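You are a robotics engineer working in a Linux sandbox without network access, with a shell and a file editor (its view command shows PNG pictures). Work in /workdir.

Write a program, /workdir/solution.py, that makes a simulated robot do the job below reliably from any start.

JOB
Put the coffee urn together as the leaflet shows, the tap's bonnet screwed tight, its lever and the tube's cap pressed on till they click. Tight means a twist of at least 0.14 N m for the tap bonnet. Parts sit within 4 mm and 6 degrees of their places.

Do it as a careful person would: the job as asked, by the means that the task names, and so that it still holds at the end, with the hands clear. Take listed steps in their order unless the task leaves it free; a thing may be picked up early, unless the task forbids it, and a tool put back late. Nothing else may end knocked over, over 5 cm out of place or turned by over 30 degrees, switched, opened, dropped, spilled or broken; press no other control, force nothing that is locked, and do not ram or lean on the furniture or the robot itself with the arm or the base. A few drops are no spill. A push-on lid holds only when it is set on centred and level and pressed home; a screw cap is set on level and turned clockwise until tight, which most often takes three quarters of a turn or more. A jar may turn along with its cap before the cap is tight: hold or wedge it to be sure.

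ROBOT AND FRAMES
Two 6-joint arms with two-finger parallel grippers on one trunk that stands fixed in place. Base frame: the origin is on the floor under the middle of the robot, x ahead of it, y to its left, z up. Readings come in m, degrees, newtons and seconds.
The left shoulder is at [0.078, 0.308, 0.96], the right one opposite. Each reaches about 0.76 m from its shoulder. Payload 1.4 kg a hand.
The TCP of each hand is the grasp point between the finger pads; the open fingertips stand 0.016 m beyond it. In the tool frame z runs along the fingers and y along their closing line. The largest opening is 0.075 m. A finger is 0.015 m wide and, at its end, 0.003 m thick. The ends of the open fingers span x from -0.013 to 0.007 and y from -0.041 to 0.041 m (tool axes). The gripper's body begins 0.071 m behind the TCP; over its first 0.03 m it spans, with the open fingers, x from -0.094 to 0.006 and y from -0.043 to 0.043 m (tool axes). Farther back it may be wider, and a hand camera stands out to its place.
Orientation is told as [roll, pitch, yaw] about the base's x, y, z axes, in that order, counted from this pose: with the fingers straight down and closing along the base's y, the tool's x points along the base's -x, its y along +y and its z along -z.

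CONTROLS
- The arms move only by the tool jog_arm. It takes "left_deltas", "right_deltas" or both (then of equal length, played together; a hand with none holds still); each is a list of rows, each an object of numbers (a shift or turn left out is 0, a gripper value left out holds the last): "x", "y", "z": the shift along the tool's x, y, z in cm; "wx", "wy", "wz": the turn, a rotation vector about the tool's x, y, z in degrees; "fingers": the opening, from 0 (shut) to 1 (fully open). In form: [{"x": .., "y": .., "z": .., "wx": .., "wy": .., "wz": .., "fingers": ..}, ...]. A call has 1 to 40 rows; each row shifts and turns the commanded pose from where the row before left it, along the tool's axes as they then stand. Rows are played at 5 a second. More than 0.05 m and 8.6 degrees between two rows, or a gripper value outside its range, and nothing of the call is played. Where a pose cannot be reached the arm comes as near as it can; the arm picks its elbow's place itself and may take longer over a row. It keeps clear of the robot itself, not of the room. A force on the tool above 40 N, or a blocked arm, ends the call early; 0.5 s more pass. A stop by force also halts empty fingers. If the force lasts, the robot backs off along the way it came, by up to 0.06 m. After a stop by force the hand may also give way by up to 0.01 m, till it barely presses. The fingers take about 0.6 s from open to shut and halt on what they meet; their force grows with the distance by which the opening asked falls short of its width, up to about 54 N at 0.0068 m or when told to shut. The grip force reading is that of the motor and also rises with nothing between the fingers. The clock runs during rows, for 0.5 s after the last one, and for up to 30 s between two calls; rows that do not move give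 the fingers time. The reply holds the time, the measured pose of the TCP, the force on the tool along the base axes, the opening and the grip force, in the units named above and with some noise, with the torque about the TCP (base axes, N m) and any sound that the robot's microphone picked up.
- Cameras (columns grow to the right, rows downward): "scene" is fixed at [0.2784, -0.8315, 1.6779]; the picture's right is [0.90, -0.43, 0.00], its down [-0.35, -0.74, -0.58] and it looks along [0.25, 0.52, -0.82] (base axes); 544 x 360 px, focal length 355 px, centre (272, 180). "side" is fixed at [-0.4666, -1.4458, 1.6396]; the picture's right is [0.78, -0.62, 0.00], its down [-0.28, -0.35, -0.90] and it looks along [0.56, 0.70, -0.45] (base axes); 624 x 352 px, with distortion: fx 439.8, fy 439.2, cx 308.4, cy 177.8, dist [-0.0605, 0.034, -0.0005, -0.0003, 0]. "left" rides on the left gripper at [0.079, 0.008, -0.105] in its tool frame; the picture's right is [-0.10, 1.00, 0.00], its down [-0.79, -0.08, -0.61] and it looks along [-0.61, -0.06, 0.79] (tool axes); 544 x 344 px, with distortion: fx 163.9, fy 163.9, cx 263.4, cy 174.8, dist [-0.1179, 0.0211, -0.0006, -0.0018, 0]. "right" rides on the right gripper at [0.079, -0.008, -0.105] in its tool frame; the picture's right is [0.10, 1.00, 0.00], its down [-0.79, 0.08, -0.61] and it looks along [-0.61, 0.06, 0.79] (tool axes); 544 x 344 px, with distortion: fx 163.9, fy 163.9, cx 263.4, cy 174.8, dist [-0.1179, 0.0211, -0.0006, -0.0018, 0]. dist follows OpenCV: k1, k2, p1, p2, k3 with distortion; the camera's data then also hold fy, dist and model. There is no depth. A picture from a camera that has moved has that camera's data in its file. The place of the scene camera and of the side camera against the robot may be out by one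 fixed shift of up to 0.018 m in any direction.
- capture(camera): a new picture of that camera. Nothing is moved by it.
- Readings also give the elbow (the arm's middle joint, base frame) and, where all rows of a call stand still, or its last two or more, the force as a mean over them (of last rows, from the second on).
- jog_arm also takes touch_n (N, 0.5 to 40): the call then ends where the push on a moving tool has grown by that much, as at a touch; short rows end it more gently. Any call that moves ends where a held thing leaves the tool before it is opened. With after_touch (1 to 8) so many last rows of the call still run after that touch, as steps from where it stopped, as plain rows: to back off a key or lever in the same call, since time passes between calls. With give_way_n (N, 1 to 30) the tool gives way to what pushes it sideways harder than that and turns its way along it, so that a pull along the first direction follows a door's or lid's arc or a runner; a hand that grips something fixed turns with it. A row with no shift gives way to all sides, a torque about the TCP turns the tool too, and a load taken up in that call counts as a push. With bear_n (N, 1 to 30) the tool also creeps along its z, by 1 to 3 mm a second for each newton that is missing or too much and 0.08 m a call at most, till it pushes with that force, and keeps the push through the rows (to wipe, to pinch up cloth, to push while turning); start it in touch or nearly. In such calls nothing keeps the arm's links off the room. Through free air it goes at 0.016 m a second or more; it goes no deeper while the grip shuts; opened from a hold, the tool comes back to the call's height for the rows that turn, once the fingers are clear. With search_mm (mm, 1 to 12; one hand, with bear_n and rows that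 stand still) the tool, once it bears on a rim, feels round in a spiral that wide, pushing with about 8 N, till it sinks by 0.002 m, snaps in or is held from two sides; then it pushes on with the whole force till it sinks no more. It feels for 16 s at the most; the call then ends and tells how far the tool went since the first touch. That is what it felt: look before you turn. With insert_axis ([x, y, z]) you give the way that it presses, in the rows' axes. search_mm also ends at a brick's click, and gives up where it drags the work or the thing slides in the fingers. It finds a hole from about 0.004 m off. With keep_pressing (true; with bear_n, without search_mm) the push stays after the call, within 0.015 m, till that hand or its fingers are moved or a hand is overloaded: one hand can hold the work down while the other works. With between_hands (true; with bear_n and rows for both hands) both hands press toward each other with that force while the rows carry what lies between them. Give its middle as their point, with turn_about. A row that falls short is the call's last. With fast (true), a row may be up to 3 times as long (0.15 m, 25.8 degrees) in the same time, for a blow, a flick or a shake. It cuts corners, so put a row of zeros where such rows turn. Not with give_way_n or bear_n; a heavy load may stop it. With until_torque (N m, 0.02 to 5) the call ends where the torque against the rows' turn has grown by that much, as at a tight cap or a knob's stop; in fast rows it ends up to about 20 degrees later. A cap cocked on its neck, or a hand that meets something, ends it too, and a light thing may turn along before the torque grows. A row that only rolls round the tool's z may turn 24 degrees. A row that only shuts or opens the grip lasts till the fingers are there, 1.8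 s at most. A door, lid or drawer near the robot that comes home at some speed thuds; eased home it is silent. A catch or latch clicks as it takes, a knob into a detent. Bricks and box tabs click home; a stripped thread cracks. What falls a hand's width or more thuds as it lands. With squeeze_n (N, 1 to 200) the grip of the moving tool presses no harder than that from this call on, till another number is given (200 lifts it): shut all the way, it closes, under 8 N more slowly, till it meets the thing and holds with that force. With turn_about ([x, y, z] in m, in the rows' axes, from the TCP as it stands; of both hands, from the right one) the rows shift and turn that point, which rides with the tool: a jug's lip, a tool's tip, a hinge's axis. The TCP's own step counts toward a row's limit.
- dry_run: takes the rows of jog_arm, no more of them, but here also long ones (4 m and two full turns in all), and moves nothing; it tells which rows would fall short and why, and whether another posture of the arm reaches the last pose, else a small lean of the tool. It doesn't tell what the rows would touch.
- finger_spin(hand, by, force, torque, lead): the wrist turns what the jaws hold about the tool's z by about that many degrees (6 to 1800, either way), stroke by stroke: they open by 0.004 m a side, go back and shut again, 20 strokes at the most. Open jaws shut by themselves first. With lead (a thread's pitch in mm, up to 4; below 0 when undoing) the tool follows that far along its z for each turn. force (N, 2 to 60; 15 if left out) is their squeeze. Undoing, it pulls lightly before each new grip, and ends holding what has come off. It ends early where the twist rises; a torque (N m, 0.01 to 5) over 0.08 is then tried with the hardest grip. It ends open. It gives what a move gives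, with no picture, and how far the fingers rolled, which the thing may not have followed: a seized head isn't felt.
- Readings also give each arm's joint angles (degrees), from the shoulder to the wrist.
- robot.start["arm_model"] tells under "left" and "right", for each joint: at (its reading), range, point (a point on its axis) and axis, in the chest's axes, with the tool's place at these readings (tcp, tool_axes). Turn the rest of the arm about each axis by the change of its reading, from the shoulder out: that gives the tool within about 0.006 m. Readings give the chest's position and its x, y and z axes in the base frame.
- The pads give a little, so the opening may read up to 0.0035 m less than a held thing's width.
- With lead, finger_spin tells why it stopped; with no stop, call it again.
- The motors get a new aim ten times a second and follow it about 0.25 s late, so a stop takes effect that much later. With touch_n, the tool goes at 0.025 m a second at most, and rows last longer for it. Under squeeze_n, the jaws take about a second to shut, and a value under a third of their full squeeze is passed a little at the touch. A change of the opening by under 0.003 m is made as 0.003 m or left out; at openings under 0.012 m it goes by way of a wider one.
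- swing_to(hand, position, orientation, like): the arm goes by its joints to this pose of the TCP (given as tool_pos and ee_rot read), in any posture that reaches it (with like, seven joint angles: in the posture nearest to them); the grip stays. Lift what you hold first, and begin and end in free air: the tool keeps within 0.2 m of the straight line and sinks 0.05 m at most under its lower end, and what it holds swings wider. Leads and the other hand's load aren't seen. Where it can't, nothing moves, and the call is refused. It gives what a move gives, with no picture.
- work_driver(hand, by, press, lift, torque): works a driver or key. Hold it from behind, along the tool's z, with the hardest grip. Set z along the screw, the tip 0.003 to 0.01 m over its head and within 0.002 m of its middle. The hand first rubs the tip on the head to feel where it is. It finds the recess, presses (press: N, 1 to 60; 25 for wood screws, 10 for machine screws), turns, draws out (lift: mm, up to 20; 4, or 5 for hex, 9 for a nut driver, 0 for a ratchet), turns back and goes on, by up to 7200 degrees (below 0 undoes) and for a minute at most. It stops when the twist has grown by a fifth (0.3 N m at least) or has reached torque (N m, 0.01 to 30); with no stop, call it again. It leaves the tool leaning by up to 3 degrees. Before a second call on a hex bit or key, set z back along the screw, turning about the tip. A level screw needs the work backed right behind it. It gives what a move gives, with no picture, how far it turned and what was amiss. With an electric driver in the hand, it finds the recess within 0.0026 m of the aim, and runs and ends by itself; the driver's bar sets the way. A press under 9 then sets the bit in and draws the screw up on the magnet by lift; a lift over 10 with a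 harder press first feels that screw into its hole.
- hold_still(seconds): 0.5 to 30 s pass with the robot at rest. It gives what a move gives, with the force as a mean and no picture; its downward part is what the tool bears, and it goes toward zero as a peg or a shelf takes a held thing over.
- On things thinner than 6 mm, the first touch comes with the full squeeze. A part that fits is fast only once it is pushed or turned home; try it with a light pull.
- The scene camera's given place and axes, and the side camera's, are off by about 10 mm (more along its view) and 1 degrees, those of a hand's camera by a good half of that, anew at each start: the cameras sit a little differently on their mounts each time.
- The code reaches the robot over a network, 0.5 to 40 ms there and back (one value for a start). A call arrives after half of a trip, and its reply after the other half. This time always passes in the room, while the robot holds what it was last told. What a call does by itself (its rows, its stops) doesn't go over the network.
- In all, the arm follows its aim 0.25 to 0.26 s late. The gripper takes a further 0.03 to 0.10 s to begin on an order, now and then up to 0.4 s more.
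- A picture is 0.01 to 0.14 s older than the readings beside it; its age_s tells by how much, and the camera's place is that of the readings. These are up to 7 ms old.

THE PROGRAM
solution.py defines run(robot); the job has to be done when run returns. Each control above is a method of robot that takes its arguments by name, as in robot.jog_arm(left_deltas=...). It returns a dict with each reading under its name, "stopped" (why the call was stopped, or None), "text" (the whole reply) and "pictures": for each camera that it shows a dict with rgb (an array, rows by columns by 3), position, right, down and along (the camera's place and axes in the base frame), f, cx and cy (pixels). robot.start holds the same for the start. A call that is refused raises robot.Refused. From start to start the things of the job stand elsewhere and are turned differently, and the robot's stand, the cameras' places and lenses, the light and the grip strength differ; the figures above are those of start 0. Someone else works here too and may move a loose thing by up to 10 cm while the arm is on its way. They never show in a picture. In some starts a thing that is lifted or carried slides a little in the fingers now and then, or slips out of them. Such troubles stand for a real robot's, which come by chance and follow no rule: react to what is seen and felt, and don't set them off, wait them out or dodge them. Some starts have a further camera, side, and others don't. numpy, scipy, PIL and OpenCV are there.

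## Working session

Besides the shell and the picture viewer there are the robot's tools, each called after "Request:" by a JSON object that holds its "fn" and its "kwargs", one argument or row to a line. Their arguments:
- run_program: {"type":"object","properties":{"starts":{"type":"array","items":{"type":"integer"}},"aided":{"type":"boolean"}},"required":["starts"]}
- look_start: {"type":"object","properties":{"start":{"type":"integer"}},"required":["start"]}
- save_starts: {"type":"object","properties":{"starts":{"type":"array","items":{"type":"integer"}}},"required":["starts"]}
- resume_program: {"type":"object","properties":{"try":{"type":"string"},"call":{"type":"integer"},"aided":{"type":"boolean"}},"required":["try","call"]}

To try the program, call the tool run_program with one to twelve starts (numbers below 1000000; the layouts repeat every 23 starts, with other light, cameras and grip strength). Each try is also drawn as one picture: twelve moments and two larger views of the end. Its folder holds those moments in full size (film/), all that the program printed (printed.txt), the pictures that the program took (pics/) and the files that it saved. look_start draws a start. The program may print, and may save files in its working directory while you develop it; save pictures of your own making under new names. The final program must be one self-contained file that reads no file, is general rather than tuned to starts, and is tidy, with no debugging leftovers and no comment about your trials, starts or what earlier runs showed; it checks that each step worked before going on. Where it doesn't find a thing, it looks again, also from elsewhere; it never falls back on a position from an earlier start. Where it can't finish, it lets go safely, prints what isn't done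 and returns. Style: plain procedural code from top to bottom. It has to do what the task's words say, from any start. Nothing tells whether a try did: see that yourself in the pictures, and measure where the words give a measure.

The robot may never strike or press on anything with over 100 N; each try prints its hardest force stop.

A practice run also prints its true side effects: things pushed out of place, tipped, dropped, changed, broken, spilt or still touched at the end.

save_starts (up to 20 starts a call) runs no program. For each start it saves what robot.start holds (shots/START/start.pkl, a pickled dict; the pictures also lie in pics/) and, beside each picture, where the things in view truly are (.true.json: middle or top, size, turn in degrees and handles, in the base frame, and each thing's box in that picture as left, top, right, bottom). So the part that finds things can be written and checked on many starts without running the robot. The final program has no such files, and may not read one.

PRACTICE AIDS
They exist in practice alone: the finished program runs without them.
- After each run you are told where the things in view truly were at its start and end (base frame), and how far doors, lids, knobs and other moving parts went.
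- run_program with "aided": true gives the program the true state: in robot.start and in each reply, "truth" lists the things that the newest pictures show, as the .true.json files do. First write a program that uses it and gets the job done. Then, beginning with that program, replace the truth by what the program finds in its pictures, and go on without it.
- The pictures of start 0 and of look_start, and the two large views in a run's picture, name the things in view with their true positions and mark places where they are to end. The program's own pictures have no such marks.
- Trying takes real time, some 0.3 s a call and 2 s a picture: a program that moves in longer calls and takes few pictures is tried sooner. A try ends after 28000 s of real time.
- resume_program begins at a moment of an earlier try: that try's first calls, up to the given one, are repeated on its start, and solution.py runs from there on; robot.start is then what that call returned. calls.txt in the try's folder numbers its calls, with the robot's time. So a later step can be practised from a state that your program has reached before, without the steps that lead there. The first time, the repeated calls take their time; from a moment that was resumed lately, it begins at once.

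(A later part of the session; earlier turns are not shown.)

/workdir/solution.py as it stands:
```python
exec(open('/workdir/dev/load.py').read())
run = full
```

Request:
{"fn": "run_program", "kwargs": {
  "starts": [106,107,108,109,110,111,112,113,114,115,116,117],
  "aided": true
}}

```text
start 106: the program ran to its end; ended at 847 s after 583 calls; force stops 0; side effects: none; picture: runs/054_start106/film.png
truly, at the start (base frame, m): coffee urn middle [0.745, 0.12, 0.87], turned 10.0 degrees; tap plunger middle [0.482, 0.38, 0.789], turned -90.0 degrees; tap spring middle [0.482, 0.325, 0.77], turned -90.0 degrees; sight tube middle [0.483, 0.21, 0.831], turned -90.0 degrees; pump stem middle [0.477, -0.176, 0.835], turned -147.0 degrees; coffee basket middle [0.676, -0.229, 0.775], turned -71.0 degrees; spreader plate middle [0.452, -0.347, 0.748], turned -86.0 degrees; urn lid middle [0.737, 0.436, 0.764], turned -30.0 degrees; tap bonnet middle [0.451, 0.108, 0.749], turned 116.0 degrees; tap lever middle [0.482, 0.267, 0.788], turned -90.0 degrees; tube cap middle [0.421, 0.032, 0.752], turned -72.0 degrees; tap parts board middle [0.482, 0.295, 0.756], turned -90.0 degrees
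truly, at the end (base frame, m): coffee urn middle [0.512, -0.052, 0.87], turned -90.0 degrees; tap plunger middle [0.39, -0.052, 0.845], turned -149.0 degrees; tap spring middle [0.39, -0.053, 0.844], turned -106.0 degrees; sight tube middle [0.484, -0.152, 0.91], turned -119.0 degrees; pump stem middle [0.553, -0.052, 0.885], turned -147.0 degrees; coffee basket middle [0.554, -0.051, 0.937], turned -61.0 degrees; spreader plate middle [0.554, -0.051, 0.972], turned -56.0 degrees; urn lid middle [0.554, -0.051, 1.015], turned -80.0 degrees; tap bonnet middle [0.389, -0.052, 0.851], turned 89.0 degrees; tap lever middle [0.39, -0.052, 0.887], turned -90.0 degrees; tube cap middle [0.483, -0.151, 0.99], turned -31.0 degrees
The urn is put together.

start 107: the program ran to its end; ended at 992 s after 693 calls; force stops 0; side effects: none; picture: runs/054_start107/film.png
truly, at the start (base frame, m): coffee urn middle [0.702, -0.042, 0.87], turned 92.0 degrees; tap plunger middle [0.45, 0.307, 0.789], turned -59.0 degrees; tap spring middle [0.478, 0.26, 0.77], turned -59.0 degrees; sight tube middle [0.537, 0.161, 0.831], turned -59.0 degrees; pump stem middle [0.475, -0.316, 0.835], turned 147.0 degrees; coffee basket middle [0.693, -0.329, 0.775], turned 67.0 degrees; spreader plate middle [0.55, -0.522, 0.748], turned 93.0 degrees; urn lid middle [0.749, 0.234, 0.764], turned 107.0 degrees; tap bonnet middle [0.491, -0.118, 0.749], turned 111.0 degrees; tap lever middle [0.508, 0.21, 0.788], turned -59.0 degrees; tube cap middle [0.5, -0.04, 0.752], turned -57.0 degrees; tap parts board middle [0.493, 0.234, 0.756], turned -59.0 degrees
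truly, at the end (base frame, m): coffee urn middle [0.497, -0.05, 0.87], turned -141.0 degrees; tap plunger middle [0.419, 0.046, 0.845], turned -100.0 degrees; sight tube middle [0.401, -0.089, 0.91], turned -92.0 degrees; pump stem middle [0.522, -0.083, 0.885], turned 175.0 degrees; coffee basket middle [0.522, -0.083, 0.937], turned 95.0 degrees; spreader plate middle [0.522, -0.082, 0.972], turned -146.0 degrees; urn lid middle [0.524, -0.082, 1.015], turned 75.0 degrees; tap bonnet middle [0.42, 0.046, 0.851], turned 169.0 degrees; tap lever middle [0.419, 0.046, 0.887], turned -141.0 degrees; tube cap middle [0.401, -0.09, 0.99], turned -59.0 degrees
Setback: the right arm was stopped: stopped in row 6 (right hand): the held thing left the tool; the commanded pose is now the measured one
Setback: the spreader plate has slipped out of the right hand
The urn is put together.

start 108: the program ran to its end; ended at 658 s after 463 calls; force stops 0; side effects: none; picture: runs/054_start108/film.png
truly, at the start (base frame, m): coffee urn middle [0.63, -0.061, 0.87], turned -88.0 degrees; tap plunger middle [0.431, 0.322, 0.789], turned -98.0 degrees; tap spring middle [0.423, 0.268, 0.77], turned -98.0 degrees; sight tube middle [0.406, 0.154, 0.831], turned -98.0 degrees; pump stem middle [0.456, -0.338, 0.835], turned 176.0 degrees; coffee basket middle [0.583, -0.345, 0.775], turned 0.0 degrees; spreader plate middle [0.473, -0.579, 0.748], turned 16.0 degrees; urn lid middle [0.66, 0.272, 0.764], turned -104.0 degrees; tap bonnet middle [0.405, -0.037, 0.749], turned 164.0 degrees; tap lever middle [0.414, 0.21, 0.788], turned -98.0 degrees; tube cap middle [0.379, -0.206, 0.752], turned -132.0 degrees; tap parts board middle [0.418, 0.238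, 0.756], turned -98.0 degrees
truly, at the end (base frame, m): coffee urn middle [0.529, -0.024, 0.87], turned -118.0 degrees; tap plunger middle [0.421, 0.033, 0.845], turned -138.0 degrees; tap spring middle [0.422, 0.033, 0.844], turned -76.0 degrees; sight tube middle [0.458, -0.098, 0.91], turned -128.0 degrees; pump stem middle [0.566, -0.044, 0.885], turned -121.0 degrees; coffee basket middle [0.566, -0.044, 0.937], turned 8.0 degrees; spreader plate middle [0.566, -0.044, 0.972], turned 98.0 degrees; urn lid middle [0.566, -0.043, 1.015], turned -141.0 degrees; tap bonnet middle [0.421, 0.033, 0.851], turned 101.0 degrees; tap lever middle [0.421, 0.033, 0.887], turned -109.0 degrees; tube cap middle [0.457, -0.098, 0.99], turned -119.0 degrees
The urn is put together.

start 109: the program ran to its end; ended at 842 s after 623 calls; force stops 0; side effects: none; picture: runs/054_start109/film.png
truly, at the start (base frame, m): coffee urn middle [0.692, -0.068, 0.87], turned 72.0 degrees; tap plunger middle [0.469, 0.329, 0.789], turned -90.0 degrees; tap spring middle [0.469, 0.274, 0.77], turned -90.0 degrees; sight tube middle [0.468, 0.159, 0.831], turned -90.0 degrees; pump stem middle [0.448, -0.324, 0.835], turned 116.0 degrees; coffee basket middle [0.648, -0.327, 0.775], turned -93.0 degrees; spreader plate middle [0.51, -0.514, 0.748], turned -32.0 degrees; urn lid middle [0.653, 0.224, 0.764], turned 80.0 degrees; tap bonnet middle [0.455, 0.087, 0.749], turned 92.0 degrees; tap lever middle [0.468, 0.216, 0.788], turned -90.0 degrees; tube cap middle [0.421, -0.095, 0.752], turned -62.0 degrees; tap parts board middle [0.468, 0.244, 0.756], turned -90.0 degrees
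truly, at the end (base frame, m): coffee urn middle [0.54, -0.008, 0.87], turned 172.0 degrees; tap plunger middle [0.557, 0.113, 0.845], turned -101.0 degrees; sight tube middle [0.446, 0.034, 0.91], turned -108.0 degrees; pump stem middle [0.534, -0.05, 0.885], turned 146.0 degrees; coffee basket middle [0.534, -0.05, 0.937], turned -62.0 degrees; spreader plate middle [0.535, -0.05, 0.972], turned 19.0 degrees; urn lid middle [0.533, -0.051, 1.015], turned 102.0 degrees; tap bonnet middle [0.557, 0.113, 0.851], turned 49.0 degrees; tap lever middle [0.557, 0.113, 0.887], turned -8.0 degrees; tube cap middle [0.446, 0.034, 0.99], turned -23.0 degrees
The urn is put together.

start 110: the program ran to its end; ended at 735 s after 510 calls; force stops 0; side effects: none; picture: runs/054_start110/film.png
truly, at the start (base frame, m): coffee urn middle [0.599, 0.055, 0.87], turned -97.0 degrees; tap plunger middle [0.401, 0.397, 0.789], turned -92.0 degrees; tap spring middle [0.399, 0.342, 0.77], turned -92.0 degrees; sight tube middle [0.394, 0.227, 0.831], turned -92.0 degrees; pump stem middle [0.605, -0.381, 0.835], turned 54.0 degrees; coffee basket middle [0.625, -0.209, 0.775], turned 30.0 degrees; spreader plate middle [0.429, -0.224, 0.748], turned 177.0 degrees; urn lid middle [0.709, 0.365, 0.764], turned 26.0 degrees; tap bonnet middle [0.496, 0.377, 0.749], turned -167.0 degrees; tap lever middle [0.396, 0.284, 0.788], turned -92.0 degrees; tube cap middle [0.391, -0.045, 0.752], turned -22.0 degrees; tap parts board middle [0.397, 0.312, 0.756], turned -92.0 degrees
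truly, at the end (base frame, m): coffee urn middle [0.454, 0.061, 0.87], turned -79.0 degrees; tap plunger middle [0.333, 0.037, 0.845], turned -176.0 degrees; sight tube middle [0.446, -0.042, 0.91], turned -118.0 degrees; pump stem middle [0.495, 0.069, 0.885], turned 94.0 degrees; coffee basket middle [0.495, 0.069, 0.937], turned 61.0 degrees; spreader plate middle [0.495, 0.069, 0.972], turned -152.0 degrees; urn lid middle [0.496, 0.069, 1.015], turned -13.0 degrees; tap bonnet middle [0.334, 0.036, 0.851], turned 108.0 degrees; tap lever middle [0.333, 0.037, 0.887], turned -78.0 degrees; tube cap middle [0.446, -0.042, 0.99], turned -19.0 degrees; tap parts board middle [0.398, 0.312, 0.756], turned -92.0 degrees
The urn is put together.

start 111: the program ran to its end; ended at 818 s after 637 calls; force stops 0; side effects: none; picture: runs/054_start111/film.png
truly, at the start (base frame, m): coffee urn middle [0.765, 0.002, 0.87], turned -176.0 degrees; tap plunger middle [0.475, 0.34, 0.789], turned -97.0 degrees; tap spring middle [0.468, 0.286, 0.77], turned -97.0 degrees; sight tube middle [0.453, 0.172, 0.831], turned -97.0 degrees; pump stem middle [0.521, -0.102, 0.835], turned 3.0 degrees; coffee basket middle [0.749, -0.237, 0.775], turned 179.0 degrees; spreader plate middle [0.543, -0.531, 0.748], turned 61.0 degrees; urn lid middle [0.676, 0.377, 0.764], turned -72.0 degrees; tap bonnet middle [0.489, 0.07, 0.749], turned -41.0 degrees; tap lever middle [0.461, 0.228, 0.788], turned -97.0 degrees; tube cap middle [0.443, -0.187, 0.752], turned -153.0 degrees; tap parts board middle [0.464, 0.256, 0.756], turned -97.0 degrees
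truly, at the end (base frame, m): coffee urn middle [0.563, -0.003, 0.87], turned 179.0 degrees; tap plunger middle [0.565, 0.119, 0.845], turned -91.0 degrees; sight tube middle [0.463, 0.027, 0.91], turned -110.0 degrees; pump stem middle [0.562, -0.044, 0.885], turned 13.0 degrees; coffee basket middle [0.562, -0.044, 0.937], turned -151.0 degrees; spreader plate middle [0.563, -0.044, 0.972], turned 121.0 degrees; urn lid middle [0.562, -0.046, 1.015], turned -103.0 degrees; tap bonnet middle [0.564, 0.12, 0.851], turned -98.0 degrees; tap lever middle [0.565, 0.119, 0.887], turned 0.0 degrees; tube cap middle [0.464, 0.027, 0.99], turned -124.0 degrees
The urn is put together.

start 112: the program ran to its end; ended at 868 s after 585 calls; force stops 0; side effects: none; picture: runs/054_start112/film.png
truly, at the start (base frame, m): coffee urn middle [0.686, -0.052, 0.87], turned -2.0 degrees; tap plunger middle [0.396, 0.301, 0.789], turned -69.0 degrees; tap spring middle [0.416, 0.25, 0.77], turned -69.0 degrees; sight tube middle [0.458, 0.143, 0.831], turned -69.0 degrees; pump stem middle [0.415, -0.267, 0.835], turned 164.0 degrees; coffee basket middle [0.624, -0.297, 0.775], turned 18.0 degrees; spreader plate middle [0.561, -0.52, 0.748], turned -83.0 degrees; urn lid middle [0.692, 0.301, 0.764], turned -99.0 degrees; tap bonnet middle [0.367, 0.069, 0.749], turned -84.0 degrees; tap lever middle [0.437, 0.196, 0.788], turned -69.0 degrees; tube cap middle [0.478, -0.204, 0.752], turned -98.0 degrees; tap parts board middle [0.427, 0.222, 0.756], turned -69.0 degrees
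truly, at the end (base frame, m): coffee urn middle [0.52, -0.039, 0.87], turned -57.0 degrees; tap plunger middle [0.418, -0.106, 0.845], turned -115.0 degrees; tap spring middle [0.417, -0.105, 0.844], turned -80.0 degrees; sight tube middle [0.551, -0.138, 0.91], turned -87.0 degrees; pump stem middle [0.555, -0.016, 0.885], turned -173.0 degrees; coffee basket middle [0.555, -0.016, 0.937], turned 51.0 degrees; spreader plate middle [0.555, -0.016, 0.972], turned -33.0 degrees; urn lid middle [0.557, -0.016, 1.015], turned -136.0 degrees; tap bonnet middle [0.418, -0.107, 0.851], turned -102.0 degrees; tap lever middle [0.418, -0.106, 0.887], turned -57.0 degrees; tube cap middle [0.551, -0.138, 0.99], turned -119.0 degrees
Setback: the tube cap is not where it was
The urn is put together.

start 113: the program ran to its end; ended at 657 s after 464 calls; force stops 0; side effects: none; picture: runs/054_start113/film.png
truly, at the start (base frame, m): coffee urn middle [0.583, -0.102, 0.87], turned -83.0 degrees; tap plunger middle [0.366, 0.252, 0.789], turned -89.0 degrees; tap spring middle [0.367, 0.197, 0.77], turned -89.0 degrees; sight tube middle [0.369, 0.082, 0.831], turned -89.0 degrees; pump stem middle [0.344, -0.273, 0.835], turned 27.0 degrees; coffee basket middle [0.604, -0.374, 0.775], turned -91.0 degrees; spreader plate middle [0.429, -0.541, 0.748], turned -81.0 degrees; urn lid middle [0.651, 0.167, 0.764], turned 89.0 degrees; tap bonnet middle [0.457, 0.359, 0.749], turned -88.0 degrees; tap lever middle [0.368, 0.139, 0.788], turned -89.0 degrees; tube cap middle [0.373, -0.11, 0.752], turned 47.0 degrees; tap parts board middle [0.367, 0.167, 0.756], turned -89.0 degrees
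truly, at the end (base frame, m): coffee urn middle [0.502, -0.055, 0.87], turned -108.0 degrees; tap plunger middle [0.385, -0.017, 0.845], turned -128.0 degrees; sight tube middle [0.445, -0.141, 0.91], turned -115.0 degrees; pump stem middle [0.542, -0.067, 0.885], turned 39.0 degrees; coffee basket middle [0.542, -0.068, 0.937], turned -79.0 degrees; spreader plate middle [0.543, -0.068, 0.972], turned -43.0 degrees; urn lid middle [0.542, -0.067, 1.015], turned 62.0 degrees; tap bonnet middle [0.385, -0.018, 0.851], turned -139.0 degrees; tap lever middle [0.385, -0.017, 0.887], turned -110.0 degrees; tube cap middle [0.445, -0.141, 0.99], turned 69.0 degrees
The urn is put together.

start 114: the program ran to its end; ended at 771 s after 561 calls; force stops 0; side effects: none; picture: runs/054_start114/film.png
truly, at the start (base frame, m): coffee urn middle [0.608, -0.076, 0.87], turned -82.0 degrees; tap plunger middle [0.427, 0.298, 0.789], turned -102.0 degrees; tap spring middle [0.416, 0.244, 0.77], turned -102.0 degrees; sight tube middle [0.393, 0.132, 0.831], turned -102.0 degrees; pump stem middle [0.324, -0.366, 0.835], turned 87.0 degrees; coffee basket middle [0.597, -0.331, 0.775], turned 2.0 degrees; spreader plate middle [0.466, -0.603, 0.748], turned 36.0 degrees; urn lid middle [0.798, 0.216, 0.764], turned -21.0 degrees; tap bonnet middle [0.373, -0.236, 0.749], turned 171.0 degrees; tap lever middle [0.404, 0.188, 0.788], turned -102.0 degrees; tube cap middle [0.479, -0.316, 0.752], turned 73.0 degrees; tap parts board middle [0.41, 0.215, 0.756], turned -102.0 degrees
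truly, at the end (base frame, m): coffee urn middle [0.483, -0.068, 0.87], turned -95.0 degrees; tap plunger middle [0.361, -0.057, 0.845], turned -145.0 degrees; sight tube middle [0.446, -0.166, 0.91], turned -135.0 degrees; pump stem middle [0.524, -0.072, 0.885], turned 123.0 degrees; coffee basket middle [0.524, -0.072, 0.937], turned 17.0 degrees; spreader plate middle [0.525, -0.072, 0.972], turned 101.0 degrees; urn lid middle [0.525, -0.071, 1.015], turned -46.0 degrees; tap bonnet middle [0.361, -0.058, 0.851], turned -175.0 degrees; tap lever middle [0.361, -0.057, 0.887], turned -95.0 degrees; tube cap middle [0.446, -0.165, 0.99], turned 98.0 degrees
The urn is put together.

start 115: the program ran to its end; ended at 827 s after 568 calls; force stops 0; side effects: none; picture: runs/054_start115/film.png
truly, at the start (base frame, m): coffee urn middle [0.675, -0.125, 0.87], turned -89.0 degrees; tap plunger middle [0.495, 0.223, 0.789], turned -96.0 degrees; tap spring middle [0.489, 0.168, 0.77], turned -96.0 degrees; sight tube middle [0.478, 0.054, 0.831], turned -96.0 degrees; pump stem middle [0.463, -0.062, 0.835], turned 10.0 degrees; coffee basket middle [0.667, -0.376, 0.775], turned 168.0 degrees; spreader plate middle [0.523, -0.587, 0.748], turned 16.0 degrees; urn lid middle [0.764, 0.185, 0.764], turned -28.0 degrees; tap bonnet middle [0.574, 0.159, 0.749], turned -34.0 degrees; tap lever middle [0.484, 0.111, 0.788], turned -96.0 degrees; tube cap middle [0.462, -0.271, 0.752], turned -2.0 degrees; tap parts board middle [0.486, 0.138, 0.756], turned -96.0 degrees
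truly, at the end (base frame, m): coffee urn middle [0.481, -0.081, 0.87], turned -124.0 degrees; tap plunger middle [0.38, -0.012, 0.845], turned -125.0 degrees; sight tube middle [0.403, -0.147, 0.91], turned -93.0 degrees; pump stem middle [0.516, -0.105, 0.885], turned -23.0 degrees; coffee basket middle [0.515, -0.104, 0.937], turned 165.0 degrees; spreader plate middle [0.516, -0.104, 0.972], turned 100.0 degrees; urn lid middle [0.517, -0.103, 1.015], turned -60.0 degrees; tap bonnet middle [0.379, -0.013, 0.851], turned -56.0 degrees; tap lever middle [0.38, -0.012, 0.887], turned -123.0 degrees; tube cap middle [0.403, -0.148, 0.99], turned 4.0 degrees
Setback: the spreader plate is not where it was
The urn is put together.

start 116: the program ran to its end; ended at 818 s after 611 calls; force stops 0; side effects: none; picture: runs/054_start116/film.png
truly, at the start (base frame, m): coffee urn middle [0.681, 0.04, 0.87], turned 173.0 degrees; tap plunger middle [0.41, 0.359, 0.789], turned -70.0 degrees; tap spring middle [0.428, 0.307, 0.77], turned -70.0 degrees; sight tube middle [0.467, 0.199, 0.831], turned -70.0 degrees; pump stem middle [0.603, -0.175, 0.835], turned 36.0 degrees; coffee basket middle [0.686, -0.365, 0.775], turned -1.0 degrees; spreader plate middle [0.494, -0.385, 0.748], turned 46.0 degrees; urn lid middle [0.653, 0.388, 0.764], turned -162.0 degrees; tap bonnet middle [0.427, -0.027, 0.749], turned -24.0 degrees; tap lever middle [0.448, 0.253, 0.788], turned -70.0 degrees; tube cap middle [0.368, -0.243, 0.752], turned -64.0 degrees; tap parts board middle [0.439, 0.279, 0.756], turned -70.0 degrees
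truly, at the end (base frame, m): coffee urn middle [0.53, 0.021, 0.87], turned 161.0 degrees; tap plunger middle [0.569, 0.137, 0.845], turned -92.0 degrees; sight tube middle [0.445, 0.081, 0.91], turned -89.0 degrees; pump stem middle [0.515, -0.019, 0.885], turned 57.0 degrees; coffee basket middle [0.515, -0.02, 0.937], turned 39.0 degrees; spreader plate middle [0.516, -0.019, 0.972], turned 88.0 degrees; urn lid middle [0.515, -0.019, 1.015], turned 159.0 degrees; tap bonnet middle [0.57, 0.137, 0.851], turned -75.0 degrees; tap lever middle [0.569, 0.137, 0.887], turned -19.0 degrees; tube cap middle [0.445, 0.08, 0.99], turned -33.0 degrees
The urn is put together.

start 117: the program ran to its end; ended at 743 s after 522 calls; force stops 0; side effects: none; picture: runs/054_start117/film.png
truly, at the start (base frame, m): coffee urn middle [0.633, 0.112, 0.87], turned -84.0 degrees; tap plunger middle [0.434, 0.339, 0.789], turned -99.0 degrees; tap spring middle [0.425, 0.284, 0.77], turned -99.0 degrees; sight tube middle [0.407, 0.171, 0.831], turned -99.0 degrees; pump stem middle [0.41, -0.375, 0.835], turned -125.0 degrees; coffee basket middle [0.612, -0.175, 0.775], turned -85.0 degrees; spreader plate middle [0.56, -0.378, 0.748], turned -108.0 degrees; urn lid middle [0.678, 0.407, 0.764], turned -78.0 degrees; tap bonnet middle [0.451, 0.44, 0.749], turned 171.0 degrees; tap lever middle [0.416, 0.227, 0.788], turned -99.0 degrees; tube cap middle [0.429, 0.0, 0.752], turned 105.0 degrees; tap parts board middle [0.421, 0.255, 0.756], turned -99.0 degrees
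truly, at the end (base frame, m): coffee urn middle [0.454, -0.022, 0.87], turned -81.0 degrees; tap plunger middle [0.333, -0.041, 0.845], turned -162.0 degrees; sight tube middle [0.442, -0.123, 0.91], turned -130.0 degrees; pump stem middle [0.495, -0.015, 0.885], turned -86.0 degrees; coffee basket middle [0.496, -0.016, 0.937], turned -96.0 degrees; spreader plate middle [0.496, -0.015, 0.972], turned -69.0 degrees; urn lid middle [0.497, -0.015, 1.015], turned -129.0 degrees; tap bonnet middle [0.334, -0.041, 0.851], turned 78.0 degrees; tap lever middle [0.333, -0.041, 0.887], turned -81.0 degrees; tube cap middle [0.442, -0.124, 0.99], turned 166.0 degrees
The urn is put together.
```

```bash
cd /workdir && wc -l src/*.py && ls runs | tail -15 && cat dev/build.sh dev/nt.sh dev/sm.sh
```

```text
  149 src/a_geometry.py
   65 src/b_shapes.py
  220 src/c_state.py
  256 src/d_vision.py
   87 src/d_vision2.py
  237 src/e_motion.py
  329 src/f_survey.py
  204 src/g_handle.py
  184 src/h_put.py
  117 src/i_urn.py
   90 src/j_main.py
 1938 total
051_start7
052_start31
053_start34
054_start106
054_start107
054_start108
054_start109
054_start110
054_start111
054_start112
054_start113
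054_start114
054_start115
054_start116
054_start117
#!/bin/bash
cat /workdir/src/*.py > /workdir/solution.py; cd /workdir; python3 -c "import solution" && wc solution.py
#!/bin/bash
# dev/nt.sh RUN [from to] : notes; without a range the looks are left out
p=${1%/}; f=$(ls -d /workdir/runs/$p*|head -1)/notes.txt
if [ -z "$2" ]; then grep -v ' look \| orbit \| final \| glided ' $f; else awk -v a=$2 -v b=$3 '$1>=a && $1<=b' $f; fi | sed -E 's/ est in urn//; s/true in urn //; s/stopped in row [0-9]+ \([a-z]+ hand\): /!/; s/the force on the to.*//; s/ +/ /g; s/\[ /[/g; s/tap |coffee |sight |pump |urn lid/ /g' | cut -c1-${W:-210}
#!/bin/bash
# dev/sm.sh RUN : the unusual notes only
p=${1%/}; [ -d /workdir/runs/$p ] && L=/workdir/runs/$p || L=$(ls -d /workdir/runs/$p*)
exec 2>/dev/null
for d in $L; do echo "== ${d##*/}: $(grep -c lowered $d/notes.txt) lowered, $(grep -c 'URN TILT' $d/notes.txt) tilted looks, moves: $(grep -o '[a-z]*~[0-9.]* [0-9.]*' $d/notes.txt | tr '\n' ',')"
grep -v ' look \| orbit \| final \| TAKEN \| lowered \| aligned \| glided \| LET GO \| pressed True\|SURVEY' $d/notes.txt | sed -E 's/ est in urn//; s/true in urn //; s/stopped in row [0-9]+ \([a-z]+ hand\): /!/; s/the force on the to[^,]*//; s/array//g; s/ +/ /g; s/\[ /[/g; s/tap |coffee |sight |pump //g; s/([0-9]\.[0-9]{3})[0-9]+/\1/g' | cut -c1-${W:-230}; done
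```

```bash
cd /workdir && cat src/h_put.py
```

```text
# ---------------------------------------------------------------- putting in

# Where a part ends, in the urn's axes; how far above that it meets its guide, and how far above it is let go or worked home (mm).
SEATS = {PLUNGER: (TAP @ shift(z=0.078), 36, 2), SPRING: (TAP @ shift(z=0.097), 35, 18), BONNET: (TAP @ shift(z=0.1025), 29.5, 5),
         LEVER: (TAP @ shift(z=0.1205), 11.5, 4), GLASS: (GAUGE @ shift(z=0.083), 164, 8), CAP: (GAUGE @ shift(z=0.238), 21, 7),
         STEM: (shift(z=0.05), 15, 2), BASKET: (shift(z=0.162), 80, 5), SPREADER: (shift(z=0.224), 16, 3), LID: (shift(z=0.251), 12, -1)}
ON_TAP = (PLUNGER, SPRING, BONNET, LEVER)
FASTENED = (BONNET, LEVER, CAP)
THREAD, TWIST = 0.002, 0.28   # the bonnet's pitch (m); twice the twist that it needs (N m), as the joints' friction blurs the reading
# Where a part is offered, try after try: ahead of the hand and to its left (mm). A part that bears on a rim creeps ahead.
OFFERS = np.array([(-0.5, 0), (-2, 0), (1, 0), (-0.5, 1.5), (-0.5, -1.5), (-3.5, 0)])


def ease_of_putting(hand, name, holds):
    """For holds given as the tool's pose in the axes of the seat."""
    seat, mouth, free = SEATS[name]
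    low, high = (pose_of(URN) @ seat @ shift(z=up / 1000) @ holds for up in (free, mouth + 20))
    return ease(hand, np.stack([low, high, backed(low, 0.045)], -3), room({name: None}), GRIPS[name][1] / 1000 + 0.012)


def ease_by_spin(hand):
    """For the part in the hand, turned on its seat by each of the HEADINGS."""
    name = HELD[hand]
    merit = ease_of_putting(hand, name, turn("z", HEADINGS) @ inverse(POSE[name]))
    return np.where((name != LEVER) | (HEADINGS % 180 == 0), merit, -1)


def best_hold(hand, name, place=None):
    """The hold with which the hand best takes the part and, if it can, puts it in; how well it can do both, and each alone.
    With a place, the part is thought to rest there, turned as suits best."""
    pose = pose_of(name) if place is None else place
    holds = all_holds(name, pose)
    taking, putting = ease_of_taking(hand, name, pose, holds), ease_of_putting(hand, name, holds)
    if name == BONNET:
        putting = np.minimum(putting, (putting > 1).sum(1, keepdims=True) / 8)
    putting = np.maximum(putting, np.roll(putting, len(HEADINGS) // 2, 1)) if name == LEVER and place is None else putting.max(1, keepdims=True)
    merit = varied(np.minimum(taking, putting) + 0.1 * (taking + putting) - 0.005 * np.abs(bearing(-holds[..., 2, [2, 0]]) - 30))
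    hold = holds.reshape(-1, 4, 4)[(merit if merit.max() > 0.3 else varied(taking)).argmax()]
    return dict(hold=hold, both=merit.max(), taking=taking.max(), putting=putting.max())


def over_seat(name, spin, up):
    """The tool's pose that holds the part so many mm over its seat."""
    return pose_of(URN) @ SEATS[name][0] @ turn("z", spin) @ shift(z=up / 1000) @ inverse(POSE[name])


def off_seat(name):
    """How far the part's axis passes beside the mouth of its guide, how far the part is above its seat (mm), and its tilt (degrees)."""
    seat, mouth, _ = SEATS[name]
    axis, foot = (inverse(seat) @ relative(URN, name)[0])[:3, 2:].T * [[1], [1000]]
    return length(foot[:2] + (mouth - foot[2]) * axis[:2]), foot[2], np.degrees(np.arccos(min(axis[2], 1)))


def seated(name):
    beside, above, tilt = off_seat(name)
    return beside < 4 and abs(above) < 3.5 and tilt < 2.5


def press_home(hand, clicks):
    """Press down harder and harder, taking out any push to the side, till there is one more click; then ease off."""
    start, ordered, idle, push = angles(hand), read_tool(hand), reading(hand, "ft_force"), -8 * UP
    for _ in range(9):
        target = pushing(hand, start, push)
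        stopped, ordered = jog(hand, rows_along([ordered, target]) + [{}] * 2)["stopped"], target
        felt = reading(hand, "ft_force") - idle
        if stopped or NOW["clicks"] > clicks or felt[2] > 28:
            break
        push = push + [0.7 * felt[0], 0.7 * felt[1], -5]
    if not stopped:
        jog(hand, rows_along([ordered, read_tool(hand)]) + [{}])
    return NOW["clicks"] > clicks


def orbit(hand, name, degrees, drop=0.0, **options):
    """Swing the hand round the thing's upright axis; gives the degrees that it went, and why it stopped."""
    start, count = tool_pose(hand), int(abs(degrees) / 8) + 1
    axis = shift(*pose_of(name)[:3, 3])
    poses = [as_read(hand, axis @ turn("z", degrees * k / count) @ shift(z=-drop * k / count) @ inverse(axis) @ start) for k in range(1, count + 1)]
    reply = jog(hand, rows_along([read_tool(hand)] + poses) + [{}], **options)
    return wrap(bearing((tool_pose(hand) @ inverse(start))[:, 0]) - degrees / 2) + degrees / 2, reply["stopped"]


def screw_tight(hand, spin):
    """Turn the bonnet clockwise, stroke by stroke, till the twist stops the hand twice running.
    If that comes too soon, the bonnet sits cocked and is turned off again."""
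    free = ease_by_spin(hand)
    free = np.roll(free, -int(spin / 10)) > 0.6 * free.max()
    first, last = 10 * (np.argmin(free[:10].tolist() + [False]) - 1), -10 * np.argmin(free[:-10:-1].tolist() + [False])
    at, total, stops, undoing = 0.0, 0.0, 0, False
    while first != last and -60 < total < 1800 and stops < 5:
        went, stopped = orbit(hand, BONNET, last - at, THREAD * (at - last) / 360, until_torque=2 * TWIST if undoing else TWIST)
        at, total = at + went, total - went
        stops = (stops + 1 if abs(went) < 30 else 1) if stopped else 0
        if stops == 2 and not undoing:
            if total > 800:
                return True
            first, last, undoing = last, first, True
        set_fingers(hand, gape(BONNET))
        at += orbit(hand, BONNET, first - at)[0]
        slide(hand, over_seat(BONNET, spin + at, max(0, 5.7 - 1000 * THREAD * total / 360)))
        set_fingers(hand, 0, squeeze_n=30)
    return False


def watch(hand):
    """Look at the part in the hand and at the urn. A wide part hides the urn from that hand, so the other one looks too."""
    name = HELD[hand]
    shares = look(hand, name, URN)
    if name in WIDE:
        shares[URN] = np.fmax(shares[URN], look(OTHER[hand], URN, name)[URN])
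    return shares


def offer(hand, spin, aside, level):
    """Line the part up, so many mm over its seat, and lower it. True if it has gone into its guide."""
    name, shares = HELD[hand], []
    free = SEATS[name][2]
    aside = shift(*carry(turn("z", bearing(tool_pose(hand)[:, 1]) - 90), np.r_[aside, 0][None] / 1000)[0])
    for up in (12, 7, 4):
        check_hold(hand)
        shares.append(watch(hand))
        if ease_by_spin(hand)[HEADINGS == spin] < 0:
            return False
        glide(hand, aside @ over_seat(name, spin, level + up))
    if all(share[URN] < ABSENT for share in shares):
        lose(URN)
    if shares[-1][name] < ABSENT:
        return False
    glide(hand, aside @ over_seat(name, spin, level + 2.5))
    glide(hand, aside @ over_seat(name, spin, max(free, level - 7)), 0.003)
    for up in [*np.arange(level - 45, free + 15, -45), free]:
        lower(hand, aside @ over_seat(name, spin, up))
        check_hold(hand)
        absent = watch(hand)[name] < ABSENT
        beside, above, tilt = off_seat(name)
        if absent or beside > 4 or tilt > 6 or above > up + 4:
            return False
    return True


def leave_on_seat(hand, spin):
    """Let go of the part. If it is loose and shows from outside, see that it stays."""
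    name = HELD[hand]
    let_go(hand, URN)
    believe(name, SEATS[name][0] @ turn("z", spin), doubt(2, 2, 2, 0) if name == LID else doubt(0.7, 0.7, 0.7, 2 * (name == LEVER)), URN)
    gone = look(hand, URN, name)[name] < ABSENT and name in (PLUNGER, GLASS, LID)
    gone = gone and not sight(hand, name, (pose_of(name) @ shift(z=GRIPS[name][0] / 1000))[:3, 3], angles(hand), ABSENT)
    if name == LID:
        look(OTHER[hand], URN, LID)
    if gone or name == LID and not seated(LID):
        hand_over(name, None)
        lose(name)


def put_in(hand):
    """Fit the part in the hand to the urn. False if it does not go in as it is held."""
    name, merit = HELD[hand], varied(ease_by_spin(hand))
    spin, (seat, mouth, _) = HEADINGS[merit.argmax()], SEATS[name]
    if merit.max() < 0:
        return False
    park(OTHER[hand], 45)
    point, level = np.r_[(pose_of(URN) @ seat)[:2, 3], TABLE + (0.14 if name in ON_TAP else 0.26)], mouth
    if name not in WIDE and not sight(hand, URN, point, aim(hand, over_seat(name, spin, level + 20)), SEEN):
        lose(URN)
    travel(hand, aim(hand, over_seat(name, spin, level + 20)))
    if name in WIDE and not sight(OTHER[hand], URN, point, angles(OTHER[hand]), SEEN):
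        lose(URN)
    for aside in OFFERS * (2 if name == LID else 1):
        clicks = NOW["clicks"]
        done = offer(hand, spin, aside, level) or name in (LEVER, CAP) and NOW["clicks"] > clicks
        if done and name in FASTENED:
            done = screw_tight(hand, spin) if name == BONNET else press_home(hand, clicks)
            add_doubt(URN, doubt(2, 0, 0, 2))
        if done:
            leave_on_seat(hand, spin)
            return True
        add_doubt(URN, doubt(1, 0, 0, 1))
        beside, above, _ = off_seat(name)
        level = mouth - 30 if above < mouth - 40 and beside < 6 else mouth
        glide(hand, shift(z=(level + 20 - above) / 1000) @ tool_pose(hand), 0.006)
    glide(hand, shift(z=(mouth - level) / 1000) @ tool_pose(hand), 0.006)
    return False
```

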